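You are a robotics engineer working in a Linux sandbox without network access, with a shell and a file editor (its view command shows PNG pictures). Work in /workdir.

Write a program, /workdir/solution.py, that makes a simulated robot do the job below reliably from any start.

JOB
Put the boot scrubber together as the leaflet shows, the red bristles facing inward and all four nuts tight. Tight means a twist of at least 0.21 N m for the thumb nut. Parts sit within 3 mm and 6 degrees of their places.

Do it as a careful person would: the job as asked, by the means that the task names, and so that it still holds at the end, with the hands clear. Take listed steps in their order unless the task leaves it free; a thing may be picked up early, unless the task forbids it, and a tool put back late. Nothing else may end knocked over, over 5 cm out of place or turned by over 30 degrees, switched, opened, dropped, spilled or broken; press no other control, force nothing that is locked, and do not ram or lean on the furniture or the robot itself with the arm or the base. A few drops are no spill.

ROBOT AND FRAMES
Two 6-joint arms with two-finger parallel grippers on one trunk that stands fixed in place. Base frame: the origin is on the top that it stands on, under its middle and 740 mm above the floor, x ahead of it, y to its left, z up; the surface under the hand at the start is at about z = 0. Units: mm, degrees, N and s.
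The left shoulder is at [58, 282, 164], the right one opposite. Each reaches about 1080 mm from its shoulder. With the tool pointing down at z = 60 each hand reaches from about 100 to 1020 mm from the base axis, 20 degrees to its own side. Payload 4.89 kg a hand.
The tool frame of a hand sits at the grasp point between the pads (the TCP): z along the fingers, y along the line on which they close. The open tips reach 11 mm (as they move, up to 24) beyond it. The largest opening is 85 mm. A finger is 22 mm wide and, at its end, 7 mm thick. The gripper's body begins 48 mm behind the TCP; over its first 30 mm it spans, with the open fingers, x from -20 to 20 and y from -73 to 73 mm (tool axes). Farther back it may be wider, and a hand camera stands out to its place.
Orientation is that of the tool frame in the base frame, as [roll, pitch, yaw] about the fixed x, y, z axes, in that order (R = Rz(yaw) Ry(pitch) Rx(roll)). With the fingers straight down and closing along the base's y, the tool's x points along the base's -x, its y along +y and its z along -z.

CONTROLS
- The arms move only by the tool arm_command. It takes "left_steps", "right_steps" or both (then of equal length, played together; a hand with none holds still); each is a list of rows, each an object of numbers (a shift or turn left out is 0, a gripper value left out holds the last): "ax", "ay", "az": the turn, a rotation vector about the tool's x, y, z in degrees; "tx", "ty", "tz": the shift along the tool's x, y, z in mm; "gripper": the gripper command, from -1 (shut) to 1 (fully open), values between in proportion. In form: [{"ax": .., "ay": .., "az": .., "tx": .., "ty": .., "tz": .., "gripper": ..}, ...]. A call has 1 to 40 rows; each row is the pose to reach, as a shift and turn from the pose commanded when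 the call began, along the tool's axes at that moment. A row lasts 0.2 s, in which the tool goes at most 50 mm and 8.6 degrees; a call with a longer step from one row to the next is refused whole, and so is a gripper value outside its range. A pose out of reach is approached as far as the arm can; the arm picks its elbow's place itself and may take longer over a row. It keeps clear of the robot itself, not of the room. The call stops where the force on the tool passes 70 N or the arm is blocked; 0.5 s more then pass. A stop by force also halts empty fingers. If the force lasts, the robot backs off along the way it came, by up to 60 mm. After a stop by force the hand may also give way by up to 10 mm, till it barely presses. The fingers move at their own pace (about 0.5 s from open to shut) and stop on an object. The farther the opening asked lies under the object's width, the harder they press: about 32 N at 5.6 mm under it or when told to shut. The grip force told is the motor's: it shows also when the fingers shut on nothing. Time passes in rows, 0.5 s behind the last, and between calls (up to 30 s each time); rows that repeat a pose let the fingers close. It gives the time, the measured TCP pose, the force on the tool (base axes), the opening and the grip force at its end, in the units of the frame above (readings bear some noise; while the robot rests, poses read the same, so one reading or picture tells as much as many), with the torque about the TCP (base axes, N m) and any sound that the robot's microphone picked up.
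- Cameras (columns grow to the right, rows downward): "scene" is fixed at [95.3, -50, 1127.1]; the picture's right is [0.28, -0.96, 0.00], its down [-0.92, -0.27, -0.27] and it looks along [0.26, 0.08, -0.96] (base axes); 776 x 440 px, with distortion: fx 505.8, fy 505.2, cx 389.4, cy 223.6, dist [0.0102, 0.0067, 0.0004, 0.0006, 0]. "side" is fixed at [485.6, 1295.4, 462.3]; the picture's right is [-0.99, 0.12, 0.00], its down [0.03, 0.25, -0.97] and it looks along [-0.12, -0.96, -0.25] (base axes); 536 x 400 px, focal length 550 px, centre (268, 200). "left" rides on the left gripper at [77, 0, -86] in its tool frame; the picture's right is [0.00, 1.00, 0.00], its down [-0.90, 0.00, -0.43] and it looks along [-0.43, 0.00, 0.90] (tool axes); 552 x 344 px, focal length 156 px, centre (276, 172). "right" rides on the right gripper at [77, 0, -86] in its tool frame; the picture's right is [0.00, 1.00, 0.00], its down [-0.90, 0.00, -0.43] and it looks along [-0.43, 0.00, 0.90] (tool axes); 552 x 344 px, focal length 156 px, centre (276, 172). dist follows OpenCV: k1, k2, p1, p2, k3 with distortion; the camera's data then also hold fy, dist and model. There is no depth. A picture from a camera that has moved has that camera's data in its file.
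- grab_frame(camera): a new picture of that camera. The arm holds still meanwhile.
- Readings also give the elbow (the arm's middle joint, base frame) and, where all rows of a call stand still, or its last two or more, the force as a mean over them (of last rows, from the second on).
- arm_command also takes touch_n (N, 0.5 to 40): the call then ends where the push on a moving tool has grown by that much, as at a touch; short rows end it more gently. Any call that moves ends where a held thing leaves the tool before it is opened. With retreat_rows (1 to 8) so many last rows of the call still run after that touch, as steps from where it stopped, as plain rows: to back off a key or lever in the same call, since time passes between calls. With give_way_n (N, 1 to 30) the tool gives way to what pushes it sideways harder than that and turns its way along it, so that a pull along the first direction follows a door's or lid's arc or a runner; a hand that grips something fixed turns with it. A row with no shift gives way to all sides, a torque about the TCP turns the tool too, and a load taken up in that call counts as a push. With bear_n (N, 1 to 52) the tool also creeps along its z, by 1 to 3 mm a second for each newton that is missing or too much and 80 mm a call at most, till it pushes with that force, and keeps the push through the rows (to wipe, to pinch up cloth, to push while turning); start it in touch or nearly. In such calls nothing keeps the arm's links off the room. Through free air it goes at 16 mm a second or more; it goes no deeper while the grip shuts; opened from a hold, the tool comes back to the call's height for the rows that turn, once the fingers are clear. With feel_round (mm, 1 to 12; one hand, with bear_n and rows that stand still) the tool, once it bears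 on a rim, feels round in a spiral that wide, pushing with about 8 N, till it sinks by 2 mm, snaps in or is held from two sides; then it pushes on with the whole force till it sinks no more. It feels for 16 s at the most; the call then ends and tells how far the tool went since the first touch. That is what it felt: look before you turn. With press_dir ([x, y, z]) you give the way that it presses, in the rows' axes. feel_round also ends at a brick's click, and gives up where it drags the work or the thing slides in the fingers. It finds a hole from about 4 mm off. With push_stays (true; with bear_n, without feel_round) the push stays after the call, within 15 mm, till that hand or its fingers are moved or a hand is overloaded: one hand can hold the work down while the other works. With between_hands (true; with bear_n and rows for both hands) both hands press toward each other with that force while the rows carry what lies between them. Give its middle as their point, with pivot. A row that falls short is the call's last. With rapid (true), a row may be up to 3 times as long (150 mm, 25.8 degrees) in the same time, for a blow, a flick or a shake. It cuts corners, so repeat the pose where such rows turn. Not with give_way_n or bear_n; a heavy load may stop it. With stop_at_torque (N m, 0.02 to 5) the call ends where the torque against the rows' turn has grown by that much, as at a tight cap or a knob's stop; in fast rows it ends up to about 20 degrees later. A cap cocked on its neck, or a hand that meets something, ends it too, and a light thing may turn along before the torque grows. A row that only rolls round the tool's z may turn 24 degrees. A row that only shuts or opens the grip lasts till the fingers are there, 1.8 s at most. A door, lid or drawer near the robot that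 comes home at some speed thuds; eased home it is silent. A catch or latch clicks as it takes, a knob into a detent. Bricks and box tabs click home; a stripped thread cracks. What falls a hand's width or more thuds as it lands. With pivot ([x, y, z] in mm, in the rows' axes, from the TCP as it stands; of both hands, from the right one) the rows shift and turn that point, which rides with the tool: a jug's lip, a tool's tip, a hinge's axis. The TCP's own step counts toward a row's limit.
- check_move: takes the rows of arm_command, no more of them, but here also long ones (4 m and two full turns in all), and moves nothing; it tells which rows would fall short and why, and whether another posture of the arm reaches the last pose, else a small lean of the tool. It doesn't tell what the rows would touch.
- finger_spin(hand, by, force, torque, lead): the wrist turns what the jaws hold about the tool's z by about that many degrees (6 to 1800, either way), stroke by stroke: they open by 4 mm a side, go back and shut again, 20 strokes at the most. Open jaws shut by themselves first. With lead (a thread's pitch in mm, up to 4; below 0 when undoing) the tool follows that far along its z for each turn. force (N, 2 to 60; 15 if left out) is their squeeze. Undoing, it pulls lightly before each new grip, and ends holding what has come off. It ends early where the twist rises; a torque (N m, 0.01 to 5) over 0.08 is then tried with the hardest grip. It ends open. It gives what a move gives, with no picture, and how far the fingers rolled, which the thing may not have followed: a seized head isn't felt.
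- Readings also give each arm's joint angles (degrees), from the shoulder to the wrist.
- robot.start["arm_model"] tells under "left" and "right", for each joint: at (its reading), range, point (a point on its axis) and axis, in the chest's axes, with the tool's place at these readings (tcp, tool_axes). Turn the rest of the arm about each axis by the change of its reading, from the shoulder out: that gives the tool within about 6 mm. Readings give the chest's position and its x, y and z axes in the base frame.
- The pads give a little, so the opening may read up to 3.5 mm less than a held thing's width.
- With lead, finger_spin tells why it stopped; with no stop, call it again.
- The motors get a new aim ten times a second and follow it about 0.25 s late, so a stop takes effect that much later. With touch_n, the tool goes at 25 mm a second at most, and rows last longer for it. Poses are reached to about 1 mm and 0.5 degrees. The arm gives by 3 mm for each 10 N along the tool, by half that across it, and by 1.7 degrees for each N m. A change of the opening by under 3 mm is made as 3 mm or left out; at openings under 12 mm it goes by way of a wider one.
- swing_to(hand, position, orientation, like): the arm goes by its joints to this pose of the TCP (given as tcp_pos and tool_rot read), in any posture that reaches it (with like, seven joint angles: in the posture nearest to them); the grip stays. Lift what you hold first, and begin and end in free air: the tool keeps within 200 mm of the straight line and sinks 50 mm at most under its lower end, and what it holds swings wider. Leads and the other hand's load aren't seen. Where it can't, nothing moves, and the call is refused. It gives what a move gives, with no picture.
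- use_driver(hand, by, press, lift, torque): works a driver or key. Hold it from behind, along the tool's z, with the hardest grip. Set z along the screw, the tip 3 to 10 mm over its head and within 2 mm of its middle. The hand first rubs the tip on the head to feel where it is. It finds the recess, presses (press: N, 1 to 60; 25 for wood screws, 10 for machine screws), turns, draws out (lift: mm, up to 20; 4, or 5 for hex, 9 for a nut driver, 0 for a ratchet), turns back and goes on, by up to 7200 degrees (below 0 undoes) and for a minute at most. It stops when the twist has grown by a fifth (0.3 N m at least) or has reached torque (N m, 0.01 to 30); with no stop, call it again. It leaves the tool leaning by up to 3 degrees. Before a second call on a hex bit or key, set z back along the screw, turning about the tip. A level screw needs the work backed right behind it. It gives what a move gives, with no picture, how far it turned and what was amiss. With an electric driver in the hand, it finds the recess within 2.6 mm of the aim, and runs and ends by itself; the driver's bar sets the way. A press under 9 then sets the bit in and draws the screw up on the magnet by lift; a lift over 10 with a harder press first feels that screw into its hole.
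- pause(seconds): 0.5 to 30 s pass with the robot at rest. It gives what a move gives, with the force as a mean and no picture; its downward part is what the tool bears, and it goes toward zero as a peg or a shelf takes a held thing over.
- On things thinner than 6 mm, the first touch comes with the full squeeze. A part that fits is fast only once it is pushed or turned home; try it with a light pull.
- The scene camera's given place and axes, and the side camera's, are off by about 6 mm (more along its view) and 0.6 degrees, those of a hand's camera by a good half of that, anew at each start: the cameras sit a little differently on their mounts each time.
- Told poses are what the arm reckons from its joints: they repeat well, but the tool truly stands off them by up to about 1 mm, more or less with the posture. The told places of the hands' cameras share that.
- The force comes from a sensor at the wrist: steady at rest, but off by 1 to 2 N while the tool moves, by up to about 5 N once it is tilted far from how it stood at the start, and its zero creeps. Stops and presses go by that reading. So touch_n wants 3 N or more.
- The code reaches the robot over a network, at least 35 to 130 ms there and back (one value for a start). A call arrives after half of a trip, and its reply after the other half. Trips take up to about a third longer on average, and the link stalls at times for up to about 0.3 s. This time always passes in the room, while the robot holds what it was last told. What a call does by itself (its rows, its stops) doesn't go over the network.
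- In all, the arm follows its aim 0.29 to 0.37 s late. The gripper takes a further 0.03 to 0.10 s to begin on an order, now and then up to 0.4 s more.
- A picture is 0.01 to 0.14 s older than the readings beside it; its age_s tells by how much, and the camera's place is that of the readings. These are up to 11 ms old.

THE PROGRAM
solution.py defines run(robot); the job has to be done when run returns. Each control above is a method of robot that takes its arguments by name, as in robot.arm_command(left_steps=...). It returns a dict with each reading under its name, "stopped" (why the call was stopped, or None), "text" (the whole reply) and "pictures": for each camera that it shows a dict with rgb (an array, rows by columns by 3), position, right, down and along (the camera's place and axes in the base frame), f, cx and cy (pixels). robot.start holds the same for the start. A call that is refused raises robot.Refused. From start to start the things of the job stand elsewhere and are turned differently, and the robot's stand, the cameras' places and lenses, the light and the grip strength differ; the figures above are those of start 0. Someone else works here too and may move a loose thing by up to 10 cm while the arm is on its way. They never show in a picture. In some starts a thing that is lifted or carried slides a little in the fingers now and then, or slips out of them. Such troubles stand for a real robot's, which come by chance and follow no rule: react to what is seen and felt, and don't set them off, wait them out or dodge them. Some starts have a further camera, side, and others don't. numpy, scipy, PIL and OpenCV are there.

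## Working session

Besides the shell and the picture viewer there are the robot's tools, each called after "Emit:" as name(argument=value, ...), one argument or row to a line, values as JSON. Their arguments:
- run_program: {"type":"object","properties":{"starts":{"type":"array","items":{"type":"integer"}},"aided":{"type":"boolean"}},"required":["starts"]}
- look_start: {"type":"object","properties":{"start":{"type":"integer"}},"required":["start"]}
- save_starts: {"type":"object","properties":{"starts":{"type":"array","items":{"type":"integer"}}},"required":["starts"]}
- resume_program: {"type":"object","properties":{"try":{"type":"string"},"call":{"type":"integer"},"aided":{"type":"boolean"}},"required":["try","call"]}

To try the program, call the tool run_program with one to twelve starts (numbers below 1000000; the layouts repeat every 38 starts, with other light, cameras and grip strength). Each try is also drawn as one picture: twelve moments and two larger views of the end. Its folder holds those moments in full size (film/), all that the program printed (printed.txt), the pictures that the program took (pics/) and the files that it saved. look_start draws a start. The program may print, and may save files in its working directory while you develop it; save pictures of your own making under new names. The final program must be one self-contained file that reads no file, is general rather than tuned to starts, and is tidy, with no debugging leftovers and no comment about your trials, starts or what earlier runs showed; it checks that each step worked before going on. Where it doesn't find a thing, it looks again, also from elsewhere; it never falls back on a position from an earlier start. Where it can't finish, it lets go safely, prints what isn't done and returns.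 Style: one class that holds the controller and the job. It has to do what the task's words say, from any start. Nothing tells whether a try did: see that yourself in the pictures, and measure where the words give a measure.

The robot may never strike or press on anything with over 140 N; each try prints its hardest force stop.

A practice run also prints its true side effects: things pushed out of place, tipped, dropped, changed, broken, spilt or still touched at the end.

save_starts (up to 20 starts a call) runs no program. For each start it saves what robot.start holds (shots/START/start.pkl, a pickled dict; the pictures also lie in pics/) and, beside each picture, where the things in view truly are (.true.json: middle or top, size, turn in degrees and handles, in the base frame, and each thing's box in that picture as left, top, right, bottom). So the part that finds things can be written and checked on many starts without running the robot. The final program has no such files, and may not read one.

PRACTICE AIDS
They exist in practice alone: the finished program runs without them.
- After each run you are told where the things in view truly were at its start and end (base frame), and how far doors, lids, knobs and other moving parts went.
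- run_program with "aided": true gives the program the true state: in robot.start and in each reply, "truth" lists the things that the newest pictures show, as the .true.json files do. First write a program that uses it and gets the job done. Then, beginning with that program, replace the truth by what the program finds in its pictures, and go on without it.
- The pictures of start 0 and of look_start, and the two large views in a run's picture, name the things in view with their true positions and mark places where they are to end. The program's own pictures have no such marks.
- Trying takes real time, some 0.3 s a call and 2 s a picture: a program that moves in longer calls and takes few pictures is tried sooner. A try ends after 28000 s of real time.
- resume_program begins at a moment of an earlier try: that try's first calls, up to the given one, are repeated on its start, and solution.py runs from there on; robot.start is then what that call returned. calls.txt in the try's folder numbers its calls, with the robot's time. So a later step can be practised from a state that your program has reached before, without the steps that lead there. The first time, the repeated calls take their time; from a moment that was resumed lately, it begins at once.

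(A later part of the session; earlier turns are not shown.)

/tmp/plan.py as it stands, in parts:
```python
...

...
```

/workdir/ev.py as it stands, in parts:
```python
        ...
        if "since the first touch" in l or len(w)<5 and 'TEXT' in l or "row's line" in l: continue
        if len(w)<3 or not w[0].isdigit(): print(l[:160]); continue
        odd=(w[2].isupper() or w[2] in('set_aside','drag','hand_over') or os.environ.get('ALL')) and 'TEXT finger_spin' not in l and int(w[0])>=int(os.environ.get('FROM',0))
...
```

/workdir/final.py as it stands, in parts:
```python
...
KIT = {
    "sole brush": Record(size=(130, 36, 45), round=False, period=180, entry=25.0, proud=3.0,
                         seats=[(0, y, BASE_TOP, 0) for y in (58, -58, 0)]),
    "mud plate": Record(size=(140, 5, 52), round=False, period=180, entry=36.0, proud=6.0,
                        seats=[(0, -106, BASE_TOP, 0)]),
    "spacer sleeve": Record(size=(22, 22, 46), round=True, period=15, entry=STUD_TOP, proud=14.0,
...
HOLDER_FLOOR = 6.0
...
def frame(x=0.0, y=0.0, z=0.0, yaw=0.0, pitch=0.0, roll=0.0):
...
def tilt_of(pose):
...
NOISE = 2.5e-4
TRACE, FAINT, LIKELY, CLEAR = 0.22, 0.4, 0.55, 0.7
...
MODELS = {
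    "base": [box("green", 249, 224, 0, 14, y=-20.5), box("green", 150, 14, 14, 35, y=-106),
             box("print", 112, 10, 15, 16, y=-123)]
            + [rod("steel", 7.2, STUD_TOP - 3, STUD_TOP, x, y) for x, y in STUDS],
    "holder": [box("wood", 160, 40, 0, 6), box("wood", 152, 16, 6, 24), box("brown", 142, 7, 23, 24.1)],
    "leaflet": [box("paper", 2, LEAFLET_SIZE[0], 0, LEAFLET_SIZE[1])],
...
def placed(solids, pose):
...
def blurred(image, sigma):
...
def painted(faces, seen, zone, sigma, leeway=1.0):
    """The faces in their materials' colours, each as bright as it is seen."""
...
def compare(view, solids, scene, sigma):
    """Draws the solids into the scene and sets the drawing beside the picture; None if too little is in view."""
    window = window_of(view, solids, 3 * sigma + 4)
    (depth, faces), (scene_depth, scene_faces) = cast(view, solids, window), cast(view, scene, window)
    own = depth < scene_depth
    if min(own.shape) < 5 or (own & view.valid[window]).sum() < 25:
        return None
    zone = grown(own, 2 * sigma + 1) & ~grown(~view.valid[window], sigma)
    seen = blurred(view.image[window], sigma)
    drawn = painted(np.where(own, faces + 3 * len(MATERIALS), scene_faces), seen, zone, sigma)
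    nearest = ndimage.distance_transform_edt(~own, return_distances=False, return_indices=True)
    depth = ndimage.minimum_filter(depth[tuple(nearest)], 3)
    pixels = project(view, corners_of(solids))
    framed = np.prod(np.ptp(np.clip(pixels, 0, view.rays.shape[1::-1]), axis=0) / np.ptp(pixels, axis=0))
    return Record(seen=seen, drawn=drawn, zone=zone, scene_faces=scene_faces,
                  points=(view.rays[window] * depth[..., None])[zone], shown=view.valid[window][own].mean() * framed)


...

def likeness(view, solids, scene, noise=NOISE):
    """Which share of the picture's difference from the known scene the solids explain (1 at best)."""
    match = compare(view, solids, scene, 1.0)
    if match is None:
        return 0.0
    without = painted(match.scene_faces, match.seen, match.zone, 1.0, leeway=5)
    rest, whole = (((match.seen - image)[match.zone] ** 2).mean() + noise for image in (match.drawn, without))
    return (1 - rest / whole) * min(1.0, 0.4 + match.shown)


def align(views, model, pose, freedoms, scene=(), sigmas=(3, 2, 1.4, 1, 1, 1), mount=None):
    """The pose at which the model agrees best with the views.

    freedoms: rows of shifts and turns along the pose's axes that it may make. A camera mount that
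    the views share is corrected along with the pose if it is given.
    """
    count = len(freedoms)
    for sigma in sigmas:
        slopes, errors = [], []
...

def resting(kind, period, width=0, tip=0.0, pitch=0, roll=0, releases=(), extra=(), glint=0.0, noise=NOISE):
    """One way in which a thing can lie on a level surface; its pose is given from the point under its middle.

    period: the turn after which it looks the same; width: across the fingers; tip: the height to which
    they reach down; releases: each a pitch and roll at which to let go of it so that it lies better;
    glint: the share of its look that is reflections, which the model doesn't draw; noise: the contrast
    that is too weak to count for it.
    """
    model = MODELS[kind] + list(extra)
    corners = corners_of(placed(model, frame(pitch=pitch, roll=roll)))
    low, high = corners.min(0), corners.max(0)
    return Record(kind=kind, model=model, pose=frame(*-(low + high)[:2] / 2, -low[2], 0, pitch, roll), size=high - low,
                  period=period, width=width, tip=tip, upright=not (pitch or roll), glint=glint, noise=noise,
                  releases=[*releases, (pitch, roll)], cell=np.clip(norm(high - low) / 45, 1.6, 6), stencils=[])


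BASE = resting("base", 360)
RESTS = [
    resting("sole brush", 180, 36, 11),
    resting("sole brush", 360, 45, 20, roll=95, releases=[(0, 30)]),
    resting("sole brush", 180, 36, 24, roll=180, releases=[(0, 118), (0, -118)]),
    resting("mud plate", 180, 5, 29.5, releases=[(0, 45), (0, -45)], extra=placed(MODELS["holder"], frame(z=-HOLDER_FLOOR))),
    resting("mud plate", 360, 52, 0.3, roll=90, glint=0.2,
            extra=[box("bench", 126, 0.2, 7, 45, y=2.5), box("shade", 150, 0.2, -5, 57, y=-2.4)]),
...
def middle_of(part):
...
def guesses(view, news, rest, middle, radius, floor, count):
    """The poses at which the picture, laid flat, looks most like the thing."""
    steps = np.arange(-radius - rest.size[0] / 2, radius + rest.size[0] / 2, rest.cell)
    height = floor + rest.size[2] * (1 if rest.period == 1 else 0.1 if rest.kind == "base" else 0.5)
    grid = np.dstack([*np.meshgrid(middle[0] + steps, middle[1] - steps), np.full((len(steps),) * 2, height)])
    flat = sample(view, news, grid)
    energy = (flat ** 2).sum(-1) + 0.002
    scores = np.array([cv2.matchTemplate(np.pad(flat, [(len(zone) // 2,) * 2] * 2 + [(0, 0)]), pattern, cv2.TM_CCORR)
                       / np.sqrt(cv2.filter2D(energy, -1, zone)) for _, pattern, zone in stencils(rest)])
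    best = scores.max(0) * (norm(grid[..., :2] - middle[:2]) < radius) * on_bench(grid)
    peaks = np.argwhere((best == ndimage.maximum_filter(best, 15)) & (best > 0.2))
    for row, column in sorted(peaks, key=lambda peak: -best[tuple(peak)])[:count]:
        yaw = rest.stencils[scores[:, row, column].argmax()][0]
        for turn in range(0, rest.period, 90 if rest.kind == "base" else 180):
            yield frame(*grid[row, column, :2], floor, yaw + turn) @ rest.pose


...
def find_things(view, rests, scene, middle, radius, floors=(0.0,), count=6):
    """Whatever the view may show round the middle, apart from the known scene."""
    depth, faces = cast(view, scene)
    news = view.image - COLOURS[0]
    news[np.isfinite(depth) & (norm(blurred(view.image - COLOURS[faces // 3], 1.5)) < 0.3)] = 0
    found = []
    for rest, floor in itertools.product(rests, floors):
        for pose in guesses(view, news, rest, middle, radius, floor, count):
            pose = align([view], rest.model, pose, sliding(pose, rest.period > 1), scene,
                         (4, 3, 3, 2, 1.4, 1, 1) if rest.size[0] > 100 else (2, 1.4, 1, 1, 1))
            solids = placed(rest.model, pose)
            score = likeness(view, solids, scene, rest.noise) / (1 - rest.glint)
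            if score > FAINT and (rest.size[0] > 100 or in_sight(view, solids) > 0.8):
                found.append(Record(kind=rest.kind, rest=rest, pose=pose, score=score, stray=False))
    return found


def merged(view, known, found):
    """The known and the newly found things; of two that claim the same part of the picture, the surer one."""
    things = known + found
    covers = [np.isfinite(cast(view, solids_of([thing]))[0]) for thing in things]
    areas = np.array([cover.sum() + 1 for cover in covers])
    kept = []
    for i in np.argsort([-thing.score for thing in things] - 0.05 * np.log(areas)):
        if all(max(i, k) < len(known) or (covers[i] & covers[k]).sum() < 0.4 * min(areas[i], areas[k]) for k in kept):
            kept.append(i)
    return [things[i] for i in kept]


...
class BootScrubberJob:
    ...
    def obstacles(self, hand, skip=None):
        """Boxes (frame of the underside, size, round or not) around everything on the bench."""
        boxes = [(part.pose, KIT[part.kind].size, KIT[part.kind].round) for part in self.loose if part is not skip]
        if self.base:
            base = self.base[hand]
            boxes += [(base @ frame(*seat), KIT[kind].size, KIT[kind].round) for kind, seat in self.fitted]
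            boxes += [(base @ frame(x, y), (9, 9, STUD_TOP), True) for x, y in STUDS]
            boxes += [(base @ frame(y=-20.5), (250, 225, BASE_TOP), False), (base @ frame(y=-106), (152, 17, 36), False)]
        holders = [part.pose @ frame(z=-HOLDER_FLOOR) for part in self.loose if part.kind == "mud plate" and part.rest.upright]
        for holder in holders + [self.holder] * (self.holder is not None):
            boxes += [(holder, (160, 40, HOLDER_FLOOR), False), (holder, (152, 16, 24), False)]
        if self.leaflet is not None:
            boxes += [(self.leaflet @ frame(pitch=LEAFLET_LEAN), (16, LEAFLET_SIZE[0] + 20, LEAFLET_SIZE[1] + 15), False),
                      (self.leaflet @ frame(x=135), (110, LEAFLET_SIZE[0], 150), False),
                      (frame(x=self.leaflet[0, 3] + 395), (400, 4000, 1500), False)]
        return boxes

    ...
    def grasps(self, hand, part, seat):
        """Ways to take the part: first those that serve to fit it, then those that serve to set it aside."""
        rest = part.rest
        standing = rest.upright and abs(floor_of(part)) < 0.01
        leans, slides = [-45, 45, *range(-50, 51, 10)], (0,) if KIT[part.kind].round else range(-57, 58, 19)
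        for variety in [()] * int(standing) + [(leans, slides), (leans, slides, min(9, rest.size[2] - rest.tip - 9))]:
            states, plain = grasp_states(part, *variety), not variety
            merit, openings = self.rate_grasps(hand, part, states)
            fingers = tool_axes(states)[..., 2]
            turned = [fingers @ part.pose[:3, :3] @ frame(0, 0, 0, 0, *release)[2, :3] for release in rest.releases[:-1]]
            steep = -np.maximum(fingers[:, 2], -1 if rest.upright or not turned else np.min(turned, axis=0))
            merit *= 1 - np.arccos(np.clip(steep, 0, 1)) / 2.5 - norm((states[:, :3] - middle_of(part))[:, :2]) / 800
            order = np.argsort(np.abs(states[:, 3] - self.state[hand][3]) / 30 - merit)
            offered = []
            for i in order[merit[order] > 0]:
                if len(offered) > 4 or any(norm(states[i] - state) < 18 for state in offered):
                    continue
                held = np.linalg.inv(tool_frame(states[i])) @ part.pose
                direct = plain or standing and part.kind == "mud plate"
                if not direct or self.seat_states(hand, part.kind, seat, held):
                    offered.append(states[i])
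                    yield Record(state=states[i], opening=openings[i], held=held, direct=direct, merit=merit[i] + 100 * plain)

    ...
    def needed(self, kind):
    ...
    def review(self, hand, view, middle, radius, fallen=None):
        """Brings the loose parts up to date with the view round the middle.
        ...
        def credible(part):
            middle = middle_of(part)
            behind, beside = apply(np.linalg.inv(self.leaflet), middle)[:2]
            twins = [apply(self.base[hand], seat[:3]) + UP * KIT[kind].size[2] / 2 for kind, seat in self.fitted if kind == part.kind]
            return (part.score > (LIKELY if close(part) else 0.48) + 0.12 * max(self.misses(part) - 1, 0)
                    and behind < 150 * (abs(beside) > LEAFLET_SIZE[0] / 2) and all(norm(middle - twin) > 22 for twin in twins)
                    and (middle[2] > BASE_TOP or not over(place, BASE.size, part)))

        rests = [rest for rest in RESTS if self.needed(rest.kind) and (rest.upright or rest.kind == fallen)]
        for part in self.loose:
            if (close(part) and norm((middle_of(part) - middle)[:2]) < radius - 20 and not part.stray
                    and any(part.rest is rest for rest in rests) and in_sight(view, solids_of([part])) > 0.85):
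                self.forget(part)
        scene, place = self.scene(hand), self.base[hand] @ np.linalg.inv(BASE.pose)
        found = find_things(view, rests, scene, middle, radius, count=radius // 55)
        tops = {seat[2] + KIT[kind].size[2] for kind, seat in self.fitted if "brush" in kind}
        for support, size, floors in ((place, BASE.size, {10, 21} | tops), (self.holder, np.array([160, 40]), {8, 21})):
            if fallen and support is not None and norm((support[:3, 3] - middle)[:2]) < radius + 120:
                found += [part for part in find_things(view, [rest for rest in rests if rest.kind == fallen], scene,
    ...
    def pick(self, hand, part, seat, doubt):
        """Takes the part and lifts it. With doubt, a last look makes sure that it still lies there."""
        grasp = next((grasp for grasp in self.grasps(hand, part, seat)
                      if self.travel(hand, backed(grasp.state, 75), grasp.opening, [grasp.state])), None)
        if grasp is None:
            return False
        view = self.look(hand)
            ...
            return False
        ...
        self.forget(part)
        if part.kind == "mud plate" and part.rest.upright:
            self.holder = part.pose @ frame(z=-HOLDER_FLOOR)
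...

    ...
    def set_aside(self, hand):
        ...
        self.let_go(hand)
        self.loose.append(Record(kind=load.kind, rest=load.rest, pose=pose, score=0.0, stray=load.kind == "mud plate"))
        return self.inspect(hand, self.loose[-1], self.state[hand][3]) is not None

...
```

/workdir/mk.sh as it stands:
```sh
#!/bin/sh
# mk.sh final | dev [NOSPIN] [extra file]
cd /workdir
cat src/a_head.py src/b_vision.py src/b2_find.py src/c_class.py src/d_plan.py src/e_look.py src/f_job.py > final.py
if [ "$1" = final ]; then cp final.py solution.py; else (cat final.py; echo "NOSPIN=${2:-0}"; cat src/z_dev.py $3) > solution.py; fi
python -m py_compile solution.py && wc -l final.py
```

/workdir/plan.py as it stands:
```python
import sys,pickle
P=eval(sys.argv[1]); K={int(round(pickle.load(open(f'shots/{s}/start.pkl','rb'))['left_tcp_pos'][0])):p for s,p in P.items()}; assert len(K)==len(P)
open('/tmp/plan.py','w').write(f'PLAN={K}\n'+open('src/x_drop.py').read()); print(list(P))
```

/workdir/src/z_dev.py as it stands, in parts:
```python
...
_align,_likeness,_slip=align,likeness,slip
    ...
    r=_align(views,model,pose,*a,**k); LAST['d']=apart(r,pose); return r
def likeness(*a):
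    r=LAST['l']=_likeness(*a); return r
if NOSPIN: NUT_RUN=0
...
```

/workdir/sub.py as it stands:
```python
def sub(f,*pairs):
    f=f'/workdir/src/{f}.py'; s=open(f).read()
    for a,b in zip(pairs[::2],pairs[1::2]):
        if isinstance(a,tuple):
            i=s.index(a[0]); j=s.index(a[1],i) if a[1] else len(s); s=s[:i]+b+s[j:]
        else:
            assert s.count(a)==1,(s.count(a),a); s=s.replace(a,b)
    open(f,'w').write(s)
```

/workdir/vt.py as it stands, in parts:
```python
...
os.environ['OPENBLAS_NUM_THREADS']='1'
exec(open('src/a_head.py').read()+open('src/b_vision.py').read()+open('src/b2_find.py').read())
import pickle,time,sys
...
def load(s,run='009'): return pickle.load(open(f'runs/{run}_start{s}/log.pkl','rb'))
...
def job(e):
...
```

```bash
cd /workdir && python - <<'E'
from sub import sub
sub('b_vision',('def likeness(','def align('),'''def likeness(view, solids, scene, noise=NOISE, sheen=0.0):
    """Which share of the picture's difference from the known scene the solids explain (1 at best).

    noise: the contrast that is too weak to count; sheen: the share of smooth differences that is overlooked.
    """
    match = compare(view, solids, scene, 1.0)
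    if match is None:
        return 0.0

    def misfit(drawing):
        error = (match.seen - drawing) * match.zone[..., None]
        smooth = blurred(error, 3)[match.zone] / blurred(match.zone, 3)[match.zone, None]
        return ((error[match.zone] - sheen * smooth) ** 2).mean() + noise

    without = painted(match.scene_faces, match.seen, match.zone, 1.0, leeway=5)
    return (1 - misfit(match.drawn) / misfit(without)) * min(1.0, 0.4 + match.shown)


''',
'''    seen = blurred(view.image[window], sigma)
''','''    if not zone.any():
        return None
    seen = blurred(view.image[window], sigma)
''')
sub('b2_find','glint=0.0, noise=NOISE):','glint=0.0, **leeway):',
"; noise: the contrast\n    that is too weak to count for it.\n","; leeway: see likeness.\n",
'glint=glint, noise=noise,','glint=glint, leeway=leeway,',
'''            score = likeness(view, solids, scene, rest.noise) / (1 - rest.glint)
''','''            score = likeness(view, solids, scene, **rest.leeway)
            score = max(score, min(score / (1 - rest.glint), CLEAR))
''',
'roll=90, glint=0.2,','roll=90, glint=0.27, noise=NOISE / 8, sheen=0.85,',
'''    resting("mud plate", 180, 5, 29.5, releases=[(0, 45), (0, -45)], extra=placed(MODELS["holder"], frame(z=-HOLDER_FLOOR))),
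''','''    IN_HOLDER,
    resting("mud plate", 180, 5, 23.5, releases=[(0, 45), (0, -45)], glint=0.15),
''',
'''RESTS = [
''','''IN_HOLDER = resting("mud plate", 180, 5, 29.5, releases=[(0, 45), (0, -45)], extra=placed(MODELS["holder"], frame(z=-HOLDER_FLOOR)))
RESTS = [
''',
'(1 if rest.period == 1 else','(1 if rest.period == 1 or rest.size[1] < 10 else')
sub('c_class','if part.kind == "mud plate" and part.rest.upright]','if part.rest is IN_HOLDER]')
sub('f_job','if part.kind == "mud plate" and part.rest.upright:','if part.rest is IN_HOLDER:',
'rest=load.rest, pose=pose, score=0.0, stray=load.kind == "mud plate"','rest=load.rest, pose=pose, score=0.0, stray=load.kind == "mud plate"')
sub('e_look','''        rests = [rest for rest in RESTS if self.needed(rest.kind) and (rest.upright or rest.kind == fallen)]
''','''        rests = [rest for rest in RESTS if self.needed(rest.kind) and (rest.upright or rest.kind == fallen)
                 and (rest.kind != "mud plate" or (rest is IN_HOLDER) == (self.holder is None))]
''')
sub('d_plan','direct = plain or standing and part.kind == "mud plate"','direct = plain or part.kind == "mud plate" and tilt_of(part.pose) < 10')
E
cat > t22.py <<'E'
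from vt import *
for s,I,c in ((39,(42,43,44,45),(494,238,32)),(44,(39,40,41),(384,81,61)),(51,(42,43,45,92),(294,247,3))):
  L=load(s,'016')
  for i in I:
    e=L[i]; e['loose']=[]; J,v=job(e); t=time.time(); J.review(e['hand'],v,np.array(c,float),170,'mud plate'); print(s,i,round(time.time()-t),[(x.rest.upright,middle_of(x).round(),round(float(x.score),2)) for x in J.loose if 'mud' in x.kind])
E
python t22.py 2>&1 | tail -12 | sed 's/array//g'
```

```text
39 42 9 [(True, ([494., 236.,  34.]), 0.96)]
39 43 9 [(True, ([496., 309.,  26.]), 0.83), (True, ([495., 177.,  34.]), 0.77)]
39 44 7 [(True, ([494., 171.,  34.]), 0.85), (True, ([494., 322.,  34.]), 0.83)]
39 45 8 [(True, ([494., 234.,  47.]), 0.94)]
44 39 10 [(True, ([384.,  82.,  36.]), 0.76)]
44 40 12 [(True, ([380.,  77.,  36.]), 0.88)]
44 41 11 [(True, ([389.,  98.,  47.]), 0.7)]
51 42 6 [(False, ([294., 247.,   3.]), 0.7)]
51 43 6 [(False, ([295., 247.,   3.]), 0.7)]
51 45 5 []
51 92 8 [(False, ([294., 247.,   3.]), 0.7), (True, ([ 286., -122.,   36.]), 0.51)]
```

```bash
cd /workdir && python - <<'E'
from sub import sub
sub('b2_find',('        for turn in range(0, rest.period, 90 if','def on_bench'),'''        turns = range(0, rest.period, 90 if rest.kind == "base" else 180)
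        for turn, slide in itertools.product(turns, range(-60, 61, 20) if rest.size[1] < 10 else [0]):
            yield frame(*grid[row, column, :2], floor, yaw + turn) @ frame(x=slide) @ rest.pose


''')
sub('e_look',('            ray = middle_of(part)','            level, *scores'),'''            ray, half = middle_of(part) - view.told[:3, 3], KIT[part.kind].size[2] / 2
            starts = [frame(*(rise * ray / ray[2])) @ part.pose @ frame(z=half, pitch=pitch) @ frame(z=-half)
                      for rise in (-12, 0, 12, 24) for pitch in (-25, 0, 25)]
            poses = [align([view, other], part.rest.model, start, np.eye(6)[:5 if KIT[part.kind].round else 6], scene,
                           (5, 4, 4, 3, 3, 2, 2, 1.4, 1.4, 1, 1)) for start in starts]
''',
'pose), scene) for each in (view, other))\n                              for pose in [part.pose] + poses)','pose), scene, **part.rest.leeway)\n                                  for each in (view, other)) for pose in [part.pose] + poses)')
sub('f_job','step=2.0, touch_n=40','step=1.3, touch_n=40')
E
python plan.py "{39:[(3,20),(8,'base'),(12,'free')],44:[(3,'base'),(7,'base'),(10,'base')],51:[(3,'free'),(6,'base'),(9,'base'),(12,40)],52:[(3,'base'),(5,'base'),(8,'free'),(13,'base')]}"; ./mk.sh dev 1 /tmp/plan.py; python t22.py 2>&1 | head -4 | sed 's/array//g'
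```

```text
[39, 44, 51, 52]
1427 final.py
39 42 13 [(True, ([494., 236.,  34.]), 0.96), (True, ([497., 130.,  47.]), 0.7)]
39 43 15 [(True, ([495., 239.,  34.]), 0.95), (True, ([494., 345.,  26.]), 0.74), (True, ([499., 131.,  26.]), 0.7), (True, ([501., 348.,  47.]), 0.7)]
39 44 12 [(True, ([493., 234.,  34.]), 0.95), (True, ([495., 342.,  34.]), 0.81), (True, ([481., 362.,  34.]), 0.71), (True, ([495., 114.,  34.]), 0.6)]
39 45 14 [(True, ([494., 237.,  47.]), 0.96), (True, ([497., 126.,  34.]), 0.7), (True, ([487., 109.,  26.]), 0.63)]
```

Emit:
run_program(
  starts=[39,44,51,52],
  aided=true,
)

```text
start 39: the program ran to its end; ended at 367 s after 248 calls; force stops 0; side effects: none; picture: runs/017_start39/film.png
truly, at the start (base frame, mm): boot scrubber base middle [351.0, 13.0, 57.0], turned -90.0 degrees; sole brush middle [218.0, 269.0, 23.0], turned 38.0 degrees; sole brush middle [329.0, 242.0, 23.0], turned -99.0 degrees; sole brush middle [428.0, 227.0, 23.0], turned -104.0 degrees; mud plate middle [506.0, 237.0, 32.0], turned -90.0 degrees; side brush middle [409.0, -205.0, 18.0], turned -89.0 degrees; side brush middle [408.0, -346.0, 18.0], turned -118.0 degrees; spacer sleeve middle [516.0, 87.0, 23.0], turned 129.0 degrees; spacer sleeve middle [464.0, 361.0, 23.0], turned 72.0 degrees; spacer sleeve middle [470.0, 411.0, 23.0], turned 127.0 degrees; spacer sleeve middle [343.0, 448.0, 23.0], turned 60.0 degrees; thumb nut middle [534.0, -381.0, 10.0], turned -34.0 degrees; thumb nut middle [271.0, -268.0, 10.0], turned 72.0 degrees; thumb nut middle [162.0, -103.0, 10.0], turned -74.0 degrees; thumb nut middle [234.0, -391.0, 10.0], turned -45.0 degrees; leaflet middle [654.0, -94.0, 133.0], turned -90.0 degrees
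truly, at the end (base frame, mm): boot scrubber base middle [351.0, 13.0, 57.0], turned -90.0 degrees; sole brush middle [372.0, 13.0, 39.0], turned 90.0 degrees; sole brush middle [430.0, 13.0, 39.0], turned -90.0 degrees; sole brush middle [314.0, 13.0, 39.0], turned -90.0 degrees; mud plate middle [562.0, 242.0, 6.0], turned -76.0 degrees; side brush middle [409.0, -205.0, 18.0], turned -89.0 degrees; side brush middle [408.0, -346.0, 18.0], turned -118.0 degrees; spacer sleeve middle [516.0, 87.0, 23.0], turned 129.0 degrees; spacer sleeve middle [464.0, 361.0, 23.0], turned 72.0 degrees; spacer sleeve middle [470.0, 411.0, 23.0], turned 127.0 degrees; spacer sleeve middle [343.0, 448.0, 23.0], turned 60.0 degrees; thumb nut middle [534.0, -381.0, 10.0], turned -34.0 degrees; thumb nut middle [271.0, -268.0, 10.0], turned 72.0 degrees; thumb nut middle [162.0, -103.0, 10.0], turned -74.0 degrees; thumb nut middle [234.0, -391.0, 10.0], turned -45.0 degrees; slotted holder middle [505.0, 237.0, 12.0], turned -90.0 degrees

start 44: the program ran to its end; ended at 312 s after 205 calls; force stops 0; side effects: none; picture: runs/017_start44/film.png
truly, at the start (base frame, mm): boot scrubber base middle [394.0, -28.0, 57.0], turned -98.0 degrees; sole brush middle [114.0, 186.0, 23.0], turned 2.0 degrees; sole brush middle [283.0, 201.0, 23.0], turned -81.0 degrees; sole brush middle [638.0, 322.0, 23.0], turned -166.0 degrees; mud plate middle [426.0, 236.0, 32.0], turned -106.0 degrees; side brush middle [470.0, -501.0, 18.0], turned 74.0 degrees; side brush middle [411.0, -327.0, 18.0], turned -11.0 degrees; spacer sleeve middle [333.0, 340.0, 23.0], turned 46.0 degrees; spacer sleeve middle [361.0, 391.0, 23.0], turned -91.0 degrees; spacer sleeve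 middle [532.0, 177.0, 23.0], turned 47.0 degrees; spacer sleeve middle [144.0, 283.0, 23.0], turned 61.0 degrees; thumb nut middle [500.0, -243.0, 10.0], turned 70.0 degrees; thumb nut middle [161.0, -318.0, 10.0], turned -104.0 degrees; thumb nut middle [325.0, -245.0, 10.0], turned -118.0 degrees; thumb nut middle [329.0, -340.0, 10.0], turned -24.0 degrees; slotted holder middle [426.0, 236.0, 12.0], turned -106.0 degrees
truly, at the end (base frame, mm): boot scrubber base middle [394.0, -28.0, 57.0], turned -98.0 degrees; sole brush middle [413.0, -30.0, 39.0], turned 82.0 degrees; sole brush middle [471.0, -39.0, 39.0], turned -98.0 degrees; sole brush middle [356.0, -22.0, 39.0], turned -98.0 degrees; mud plate middle [406.0, 326.0, 6.0], turned 76.0 degrees; side brush middle [470.0, -501.0, 18.0], turned 74.0 degrees; side brush middle [411.0, -327.0, 18.0], turned -11.0 degrees; spacer sleeve middle [333.0, 340.0, 23.0], turned 46.0 degrees; spacer sleeve middle [361.0, 391.0, 23.0], turned -91.0 degrees; spacer sleeve middle [532.0, 177.0, 23.0], turned 47.0 degrees; spacer sleeve middle [144.0, 283.0, 23.0], turned 61.0 degrees; thumb nut middle [500.0, -243.0, 10.0], turned 70.0 degrees; thumb nut middle [161.0, -318.0, 10.0], turned -104.0 degrees; thumb nut middle [325.0, -245.0, 10.0], turned -118.0 degrees; thumb nut middle [329.0, -340.0, 10.0], turned -24.0 degrees; slotted holder middle [428.0, 237.0, 12.0], turned -106.0 degrees

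start 51: the program ran to its end; ended at 369 s after 252 calls; force stops 0; side effects: none; picture: runs/017_start51/film.png
truly, at the start (base frame, mm): boot scrubber base middle [388.0, -11.0, 57.0], turned -92.0 degrees; sole brush middle [208.0, 279.0, 23.0], turned 148.0 degrees; sole brush middle [332.0, 239.0, 23.0], turned -82.0 degrees; sole brush middle [428.0, 243.0, 23.0], turned 74.0 degrees; mud plate middle [504.0, 245.0, 32.0], turned -87.0 degrees; side brush middle [387.0, -223.0, 18.0], turned -92.0 degrees; side brush middle [443.0, -330.0, 18.0], turned 92.0 degrees; spacer sleeve middle [257.0, 396.0, 23.0], turned -58.0 degrees; spacer sleeve middle [192.0, 447.0, 23.0], turned 90.0 degrees; spacer sleeve middle [375.0, 364.0, 23.0], turned 61.0 degrees; spacer sleeve middle [330.0, 426.0, 23.0], turned 8.0 degrees; thumb nut middle [366.0, -447.0, 10.0], turned 166.0 degrees; thumb nut middle [501.0, -401.0, 10.0], turned -55.0 degrees; thumb nut middle [308.0, -292.0, 10.0], turned 43.0 degrees; thumb nut middle [80.0, -151.0, 10.0], turned 118.0 degrees; leaflet middle [649.0, -88.0, 133.0], turned -89.0 degrees
truly, at the end (base frame, mm): boot scrubber base middle [388.0, -11.0, 57.0], turned -92.0 degrees; sole brush middle [409.0, -12.0, 39.0], turned 88.0 degrees; sole brush middle [351.0, -10.0, 39.0], turned -92.0 degrees; sole brush middle [467.0, -14.0, 39.0], turned 88.0 degrees; mud plate middle [294.0, 248.0, 3.0], turned -90.0 degrees; side brush middle [387.0, -223.0, 18.0], turned -92.0 degrees; side brush middle [443.0, -330.0, 18.0], turned 92.0 degrees; spacer sleeve middle [257.0, 396.0, 23.0], turned -58.0 degrees; spacer sleeve middle [192.0, 447.0, 23.0], turned 90.0 degrees; spacer sleeve middle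 [375.0, 364.0, 23.0], turned 61.0 degrees; spacer sleeve middle [330.0, 426.0, 23.0], turned 8.0 degrees; thumb nut middle [366.0, -447.0, 10.0], turned 166.0 degrees; thumb nut middle [501.0, -401.0, 10.0], turned -55.0 degrees; thumb nut middle [308.0, -292.0, 10.0], turned 43.0 degrees; thumb nut middle [80.0, -151.0, 10.0], turned 118.0 degrees; slotted holder middle [504.0, 245.0, 12.0], turned -87.0 degrees

start 52: the program ran to its end; ended at 317 s after 232 calls; force stops 0; side effects: none; picture: runs/017_start52/film.png
truly, at the start (base frame, mm): boot scrubber base middle [395.0, 89.0, 57.0], turned -90.0 degrees; sole brush middle [182.0, 279.0, 23.0], turned -92.0 degrees; sole brush middle [296.0, 302.0, 23.0], turned -70.0 degrees; sole brush middle [407.0, 329.0, 23.0], turned -120.0 degrees; mud plate middle [497.0, 341.0, 32.0], turned -89.0 degrees; side brush middle [492.0, -170.0, 18.0], turned -45.0 degrees; side brush middle [418.0, -395.0, 18.0], turned 91.0 degrees; spacer sleeve middle [445.0, 439.0, 23.0], turned 12.0 degrees; spacer sleeve middle [395.0, 456.0, 23.0], turned -176.0 degrees; spacer sleeve middle [512.0, 453.0, 23.0], turned 119.0 degrees; spacer sleeve middle [338.0, 514.0, 23.0], turned -62.0 degrees; thumb nut middle [118.0, -150.0, 10.0], turned -83.0 degrees; thumb nut middle [376.0, -285.0, 10.0], turned 95.0 degrees; thumb nut middle [157.0, -269.0, 10.0], turned -59.0 degrees; thumb nut middle [537.0, -324.0, 10.0], turned 31.0 degrees; leaflet middle [636.0, 138.0, 133.0], turned -91.0 degrees
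truly, at the end (base frame, mm): boot scrubber base middle [395.0, 89.0, 57.0], turned -90.0 degrees; sole brush middle [415.0, 89.0, 39.0], turned -91.0 degrees; sole brush middle [357.0, 89.0, 39.0], turned -90.0 degrees; sole brush middle [473.0, 90.0, 39.0], turned -90.0 degrees; mud plate middle [499.0, 41.0, 59.0], turned -147.0 degrees; side brush middle [492.0, -170.0, 18.0], turned -45.0 degrees; side brush middle [418.0, -395.0, 18.0], turned 91.0 degrees; spacer sleeve middle [445.0, 439.0, 23.0], turned 12.0 degrees; spacer sleeve middle [395.0, 456.0, 23.0], turned -176.0 degrees; spacer sleeve middle [512.0, 453.0, 23.0], turned 119.0 degrees; spacer sleeve middle [338.0, 514.0, 23.0], turned -62.0 degrees; thumb nut middle [118.0, -150.0, 10.0], turned -83.0 degrees; thumb nut middle [376.0, -285.0, 10.0], turned 95.0 degrees; thumb nut middle [157.0, -269.0, 10.0], turned -59.0 degrees; thumb nut middle [537.0, -324.0, 10.0], turned 31.0 degrees; leaflet middle [647.0, 141.0, 133.0], turned -89.0 degrees
```

```bash
cd /workdir && N=18 W=110 python ev.py 017 | grep -v "heard: thud$"
```

```text
== 017_start39
23 155 TEXT 2 (L hand): the held thing L the tool;
23 155 SHORT [0.6 -0.4 -0.1 0 0 0.1] [329 242 104 81]
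23 155 INSERT L (0,58)
39 302 set_aside L -> True
47 363 DROPPED mud plate 20 [506 238 109 -90 0 20]
48 366 CRASH Traceback (most recent call last):
File "solution.py", line 1508, in run
try: J.run()
~~~~~^^
File "solution.py", line 1415, in run
self.fit(kind, seat)
~~~~~~~~^^^^^^^^^^^^
File "solution.py", line 1501, in w
r=f(self,*a,**k); log(name.upper() if r is not None and r is not True and not r or (name=='inspect' and r is None) else name,*[brief(x) for x in a if not isinst
File "solution.py", line 1400, in fit
self.search(kind, views=1)
~~~~~~~~~~~^^^^^^^^^^^^^^^
File "solution.py", line 1107, in search
self.review(hand, view, point, 240, kind)
~~~~~~~~~~~^^^^^^^^^^^^^^^^^^^^^^^^^^^^^^
File "solution.py", line 1492, in review
old=list(self.loose); t=time.process_time(); r=super().review(hand,view,middle,radius,*a,**k)
~~~~~~~~~~~~~~^^^^^^^^^^^^^^^^^^^^^^^^^^^^^^^^
File "solution.py", line 1073, in review
found = find_things(view, rests, scene, middle, radius, count=radius // 55)
File "solution.py", line 589, in find_things
score = likeness(view, solids, scene, **rest.leeway)
TypeError: likeness() got an unexpected keyword argument 'noise'

48 366 END 3 cpu 111
== 017_start44
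38 309 DROPPED mud plate base [383 70 189 83]
39 312 CRASH Traceback (most recent call last):
File "solution.py", line 1508, in run
try: J.run()
~~~~~^^
File "solution.py", line 1415, in run
self.fit(kind, seat)
~~~~~~~~^^^^^^^^^^^^
File "solution.py", line 1501, in w
r=f(self,*a,**k); log(name.upper() if r is not None and r is not True and not r or (name=='inspect' and r is None) else name,*[brief(x) for x in a if not isinst
File "solution.py", line 1400, in fit
self.search(kind, views=1)
~~~~~~~~~~~^^^^^^^^^^^^^^^
File "solution.py", line 1107, in search
self.review(hand, view, point, 240, kind)
~~~~~~~~~~~^^^^^^^^^^^^^^^^^^^^^^^^^^^^^^
File "solution.py", line 1492, in review
old=list(self.loose); t=time.process_time(); r=super().review(hand,view,middle,radius,*a,**k)
~~~~~~~~~~~~~~^^^^^^^^^^^^^^^^^^^^^^^^^^^^^^^^
File "solution.py", line 1073, in review
found = find_things(view, rests, scene, middle, radius, count=radius // 55)
File "solution.py", line 589, in find_things
score = likeness(view, solids, scene, **rest.leeway)
TypeError: likeness() got an unexpected keyword argument 'noise'

39 312 END 3 cpu 76
== 017_start51
34 246 set_aside L -> True
37 266 TEXT 2 (L hand): the held thing L the tool;
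37 266 SHORT [-0.1 0.2 0.3 0 0.1 -0.2] [296 249 104 -29]
37 266 INSERT L (0,0)
47 366 DROPPED mud plate free [320 251 164 -87 0 8]
48 369 CRASH Traceback (most recent call last):
File "solution.py", line 1508, in run
try: J.run()
~~~~~^^
File "solution.py", line 1415, in run
self.fit(kind, seat)
~~~~~~~~^^^^^^^^^^^^
File "solution.py", line 1501, in w
r=f(self,*a,**k); log(name.upper() if r is not None and r is not True and not r or (name=='inspect' and r is None) else name,*[brief(x) for x in a if not isinst
File "solution.py", line 1400, in fit
self.search(kind, views=1)
~~~~~~~~~~~^^^^^^^^^^^^^^^
File "solution.py", line 1107, in search
self.review(hand, view, point, 240, kind)
~~~~~~~~~~~^^^^^^^^^^^^^^^^^^^^^^^^^^^^^^
File "solution.py", line 1492, in review
old=list(self.loose); t=time.process_time(); r=super().review(hand,view,middle,radius,*a,**k)
~~~~~~~~~~~~~~^^^^^^^^^^^^^^^^^^^^^^^^^^^^^^^^
File "solution.py", line 1073, in review
found = find_things(view, rests, scene, middle, radius, count=radius // 55)
File "solution.py", line 589, in find_things
score = likeness(view, solids, scene, **rest.leeway)
TypeError: likeness() got an unexpected keyword argument 'noise'

48 369 END 3 cpu 112
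== 017_start52
26 175 INSPECT L <sol0 [299 303 22] 110 0.90> 110.28 -> None
35 248 set_aside L -> True
43 314 DROPPED mud plate base [474 11 190 79]
44 317 CRASH Traceback (most recent call last):
File "solution.py", line 1508, in run
try: J.run()
~~~~~^^
File "solution.py", line 1415, in run
self.fit(kind, seat)
~~~~~~~~^^^^^^^^^^^^
File "solution.py", line 1501, in w
r=f(self,*a,**k); log(name.upper() if r is not None and r is not True and not r or (name=='inspect' and r is None) else name,*[brief(x) for x in a if not isinst
File "solution.py", line 1400, in fit
self.search(kind, views=1)
~~~~~~~~~~~^^^^^^^^^^^^^^^
File "solution.py", line 1107, in search
self.review(hand, view, point, 240, kind)
~~~~~~~~~~~^^^^^^^^^^^^^^^^^^^^^^^^^^^^^^
File "solution.py", line 1492, in review
old=list(self.loose); t=time.process_time(); r=super().review(hand,view,middle,radius,*a,**k)
~~~~~~~~~~~~~~^^^^^^^^^^^^^^^^^^^^^^^^^^^^^^^^
File "solution.py", line 1073, in review
found = find_things(view, rests, scene, middle, radius, count=radius // 55)
File "solution.py", line 589, in find_things
score = likeness(view, solids, scene, **rest.leeway)
TypeError: likeness() got an unexpected keyword argument 'noise'

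44 317 END 3 cpu 86
```

```bash
cd /workdir && python - <<'E'
from sub import sub
sub('z_dev','def likeness(*a):','def likeness(*a,**k):','_likeness(*a);','_likeness(*a,**k);')
sub('b2_find','''        if all(max(i, k) < len(known) or (covers[i] & covers[k]).sum() < 0.4 * min(areas[i], areas[k]) for k in kept):
''','''        share = 0.03 if things[i].rest.size[1] < 10 else 0.4
        if all(max(i, k) < len(known) or (covers[i] & covers[k]).sum() < share * min(areas[i], areas[k]) for k in kept):
''')
s=open('ev.py').read().replace("print(l[:160]); continue","'Error' in l and print(l[:160]); continue"); open('ev.py','w').write(s)
E
./mk.sh dev 1 /tmp/plan.py; (timeout 500 python mock.py 4 > /tmp/mock.out 2>&1; tail -3 /tmp/mock.out | cut -c1-200; python ev.py m 4)
```

```text
1428 final.py
== m4
34 130 set_aside L -> True
83 372 set_aside R -> True
92 412 set_aside R -> True
101 450 set_aside R -> True
106 471 END 14 cpu 118
```

Emit:
run_program(
  starts=[39,44,51,52],
  aided=true,
)

```text
start 39: the program ran to its end; ended at 2247 s after 784 calls; force stops 0; side effects: none; picture: runs/018_start39/film.png
truly, at the start (base frame, mm): boot scrubber base middle [351.0, 13.0, 57.0], turned -90.0 degrees; sole brush middle [218.0, 269.0, 23.0], turned 38.0 degrees; sole brush middle [329.0, 242.0, 23.0], turned -99.0 degrees; sole brush middle [428.0, 227.0, 23.0], turned -104.0 degrees; mud plate middle [506.0, 237.0, 32.0], turned -90.0 degrees; side brush middle [409.0, -205.0, 18.0], turned -89.0 degrees; side brush middle [408.0, -346.0, 18.0], turned -118.0 degrees; spacer sleeve middle [516.0, 87.0, 23.0], turned 129.0 degrees; spacer sleeve middle [464.0, 361.0, 23.0], turned 72.0 degrees; spacer sleeve middle [470.0, 411.0, 23.0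], turned 127.0 degrees; spacer sleeve middle [343.0, 448.0, 23.0], turned 60.0 degrees; thumb nut middle [534.0, -381.0, 10.0], turned -34.0 degrees; thumb nut middle [271.0, -268.0, 10.0], turned 72.0 degrees; thumb nut middle [162.0, -103.0, 10.0], turned -74.0 degrees; thumb nut middle [234.0, -391.0, 10.0], turned -45.0 degrees; leaflet middle [654.0, -94.0, 133.0], turned -90.0 degrees
truly, at the end (base frame, mm): boot scrubber base middle [351.0, 13.0, 57.0], turned -90.0 degrees; sole brush middle [314.0, 13.0, 39.0], turned 91.0 degrees; sole brush middle [372.0, 13.0, 39.0], turned -90.0 degrees; sole brush middle [430.0, 14.0, 39.0], turned -90.0 degrees; mud plate middle [536.0, 227.0, 6.0], turned -89.0 degrees; side brush middle [409.0, -205.0, 18.0], turned -89.0 degrees; side brush middle [408.0, -346.0, 18.0], turned -118.0 degrees; spacer sleeve middle [516.0, 87.0, 23.0], turned 129.0 degrees; spacer sleeve middle [464.0, 361.0, 23.0], turned 72.0 degrees; spacer sleeve middle [470.0, 411.0, 23.0], turned 127.0 degrees; spacer sleeve middle [343.0, 448.0, 23.0], turned 60.0 degrees; thumb nut middle [534.0, -381.0, 10.0], turned -34.0 degrees; thumb nut middle [271.0, -268.0, 10.0], turned 72.0 degrees; thumb nut middle [162.0, -103.0, 10.0], turned -74.0 degrees; thumb nut middle [234.0, -391.0, 10.0], turned -45.0 degrees
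Stopped: a mud plate would not go into its place. Not fitted: 1 x mud plate, 4 x spacer sleeve, 2 x side brush, 4 x thumb nut.

start 44: the program ran to its end; ended at 1958 s after 620 calls; force stops 0; side effects: none; picture: runs/018_start44/film.png
truly, at the start (base frame, mm): boot scrubber base middle [394.0, -28.0, 57.0], turned -98.0 degrees; sole brush middle [114.0, 186.0, 23.0], turned 2.0 degrees; sole brush middle [283.0, 201.0, 23.0], turned -81.0 degrees; sole brush middle [638.0, 322.0, 23.0], turned -166.0 degrees; mud plate middle [426.0, 236.0, 32.0], turned -106.0 degrees; side brush middle [470.0, -501.0, 18.0], turned 74.0 degrees; side brush middle [411.0, -327.0, 18.0], turned -11.0 degrees; spacer sleeve middle [333.0, 340.0, 23.0], turned 46.0 degrees; spacer sleeve middle [361.0, 391.0, 23.0], turned -91.0 degrees; spacer sleeve middle [532.0, 177.0, 23.0], turned 47.0 degrees; spacer sleeve middle [144.0, 283.0, 23.0], turned 61.0 degrees; thumb nut middle [500.0, -243.0, 10.0], turned 70.0 degrees; thumb nut middle [161.0, -318.0, 10.0], turned -104.0 degrees; thumb nut middle [325.0, -245.0, 10.0], turned -118.0 degrees; thumb nut middle [329.0, -340.0, 10.0], turned -24.0 degrees; slotted holder middle [426.0, 236.0, 12.0], turned -106.0 degrees
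truly, at the end (base frame, mm): boot scrubber base middle [394.0, -28.0, 57.0], turned -98.0 degrees; sole brush middle [414.0, -30.0, 39.0], turned 82.0 degrees; sole brush middle [471.0, -38.0, 39.0], turned -98.0 degrees; sole brush middle [356.0, -22.0, 39.0], turned -98.0 degrees; mud plate middle [393.0, 275.0, 3.0], turned 82.0 degrees; side brush middle [470.0, -501.0, 18.0], turned 74.0 degrees; side brush middle [411.0, -327.0, 18.0], turned -11.0 degrees; spacer sleeve middle [333.0, 340.0, 23.0], turned 46.0 degrees; spacer sleeve middle [361.0, 391.0, 23.0], turned -91.0 degrees; spacer sleeve middle [532.0, 177.0, 23.0], turned 47.0 degrees; spacer sleeve middle [144.0, 283.0, 23.0], turned 61.0 degrees; thumb nut middle [500.0, -243.0, 10.0], turned 70.0 degrees; thumb nut middle [161.0, -318.0, 10.0], turned -104.0 degrees; thumb nut middle [325.0, -245.0, 10.0], turned -118.0 degrees; thumb nut middle [329.0, -340.0, 10.0], turned -24.0 degrees
Stopped: a mud plate would not go into its place. Not fitted: 1 x mud plate, 4 x spacer sleeve, 2 x side brush, 4 x thumb nut.

start 51: the program ran to its end; ended at 1747 s after 922 calls; force stops 1, the hardest at 97 N; side effects: none; picture: runs/018_start51/film.png
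truly, at the start (base frame, mm): boot scrubber base middle [388.0, -11.0, 57.0], turned -92.0 degrees; sole brush middle [208.0, 279.0, 23.0], turned 148.0 degrees; sole brush middle [332.0, 239.0, 23.0], turned -82.0 degrees; sole brush middle [428.0, 243.0, 23.0], turned 74.0 degrees; mud plate middle [504.0, 245.0, 32.0], turned -87.0 degrees; side brush middle [387.0, -223.0, 18.0], turned -92.0 degrees; side brush middle [443.0, -330.0, 18.0], turned 92.0 degrees; spacer sleeve middle [257.0, 396.0, 23.0], turned -58.0 degrees; spacer sleeve middle [192.0, 447.0, 23.0], turned 90.0 degrees; spacer sleeve middle [375.0, 364.0, 23.0], turned 61.0 degrees; spacer sleeve middle [330.0, 426.0, 23.0], turned 8.0 degrees; thumb nut middle [366.0, -447.0, 10.0], turned 166.0 degrees; thumb nut middle [501.0, -401.0, 10.0], turned -55.0 degrees; thumb nut middle [308.0, -292.0, 10.0], turned 43.0 degrees; thumb nut middle [80.0, -151.0, 10.0], turned 118.0 degrees; leaflet middle [649.0, -88.0, 133.0], turned -89.0 degrees
truly, at the end (base frame, mm): boot scrubber base middle [388.0, -11.0, 57.0], turned -92.0 degrees; sole brush middle [408.0, -13.0, 39.0], turned 88.0 degrees; sole brush middle [351.0, -10.0, 39.0], turned -92.0 degrees; sole brush middle [467.0, -15.0, 39.0], turned 88.0 degrees; mud plate middle [302.0, -9.0, 42.0], turned 88.0 degrees; side brush middle [411.0, 75.0, 80.0], turned -92.0 degrees; side brush middle [406.0, -99.0, 80.0], turned 88.0 degrees; spacer sleeve middle [470.0, 86.0, 39.0], turned -129.0 degrees; spacer sleeve middle [354.0, 89.0, 39.0], turned 82.0 degrees; spacer sleeve middle [346.0, -109.0, 39.0], turned 66.0 degrees; spacer sleeve middle [463.0, -115.0, 39.0], turned 6.0 degrees; thumb nut middle [463.0, -114.0,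 115.0], turned 163.0 degrees; thumb nut middle [354.0, 90.0, 115.0], turned -167.0 degrees; thumb nut middle [347.0, -110.0, 115.0], turned 42.0 degrees; thumb nut middle [469.0, 86.0, 115.0], turned 116.0 degrees

start 52: the program ran to its end; ended at 1722 s after 923 calls; force stops 0; side effects: none; picture: runs/018_start52/film.png
truly, at the start (base frame, mm): boot scrubber base middle [395.0, 89.0, 57.0], turned -90.0 degrees; sole brush middle [182.0, 279.0, 23.0], turned -92.0 degrees; sole brush middle [296.0, 302.0, 23.0], turned -70.0 degrees; sole brush middle [407.0, 329.0, 23.0], turned -120.0 degrees; mud plate middle [497.0, 341.0, 32.0], turned -89.0 degrees; side brush middle [492.0, -170.0, 18.0], turned -45.0 degrees; side brush middle [418.0, -395.0, 18.0], turned 91.0 degrees; spacer sleeve middle [445.0, 439.0, 23.0], turned 12.0 degrees; spacer sleeve middle [395.0, 456.0, 23.0], turned -176.0 degrees; spacer sleeve middle [512.0, 453.0, 23.0], turned 119.0 degrees; spacer sleeve middle [338.0, 514.0, 23.0], turned -62.0 degrees; thumb nut middle [118.0, -150.0, 10.0], turned -83.0 degrees; thumb nut middle [376.0, -285.0, 10.0], turned 95.0 degrees; thumb nut middle [157.0, -269.0, 10.0], turned -59.0 degrees; thumb nut middle [537.0, -324.0, 10.0], turned 31.0 degrees; leaflet middle [636.0, 138.0, 133.0], turned -91.0 degrees
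truly, at the end (base frame, mm): boot scrubber base middle [395.0, 89.0, 57.0], turned -90.0 degrees; sole brush middle [415.0, 89.0, 39.0], turned -90.0 degrees; sole brush middle [357.0, 89.0, 39.0], turned -90.0 degrees; sole brush middle [473.0, 90.0, 39.0], turned -90.0 degrees; mud plate middle [309.0, 89.0, 42.0], turned -90.0 degrees; side brush middle [415.0, 2.0, 80.0], turned 90.0 degrees; side brush middle [416.0, 176.0, 80.0], turned -90.0 degrees; spacer sleeve middle [474.0, 189.0, 39.0], turned 11.0 degrees; spacer sleeve middle [357.0, -11.0, 39.0], turned 169.0 degrees; spacer sleeve middle [357.0, 189.0, 39.0], turned 129.0 degrees; spacer sleeve middle [473.0, -11.0, 39.0], turned -127.0 degrees; thumb nut middle [473.0, -11.0, 115.0], turned -82.0 degrees; thumb nut middle [357.0, -11.0, 115.0], turned 98.0 degrees; thumb nut middle [386.0, 78.0, 71.0], turned -179.0 degrees; thumb nut middle [474.0, 189.0, 115.0], turned 31.0 degrees
Stopped: a thumb nut was not found. Not fitted: 1 x thumb nut.
```

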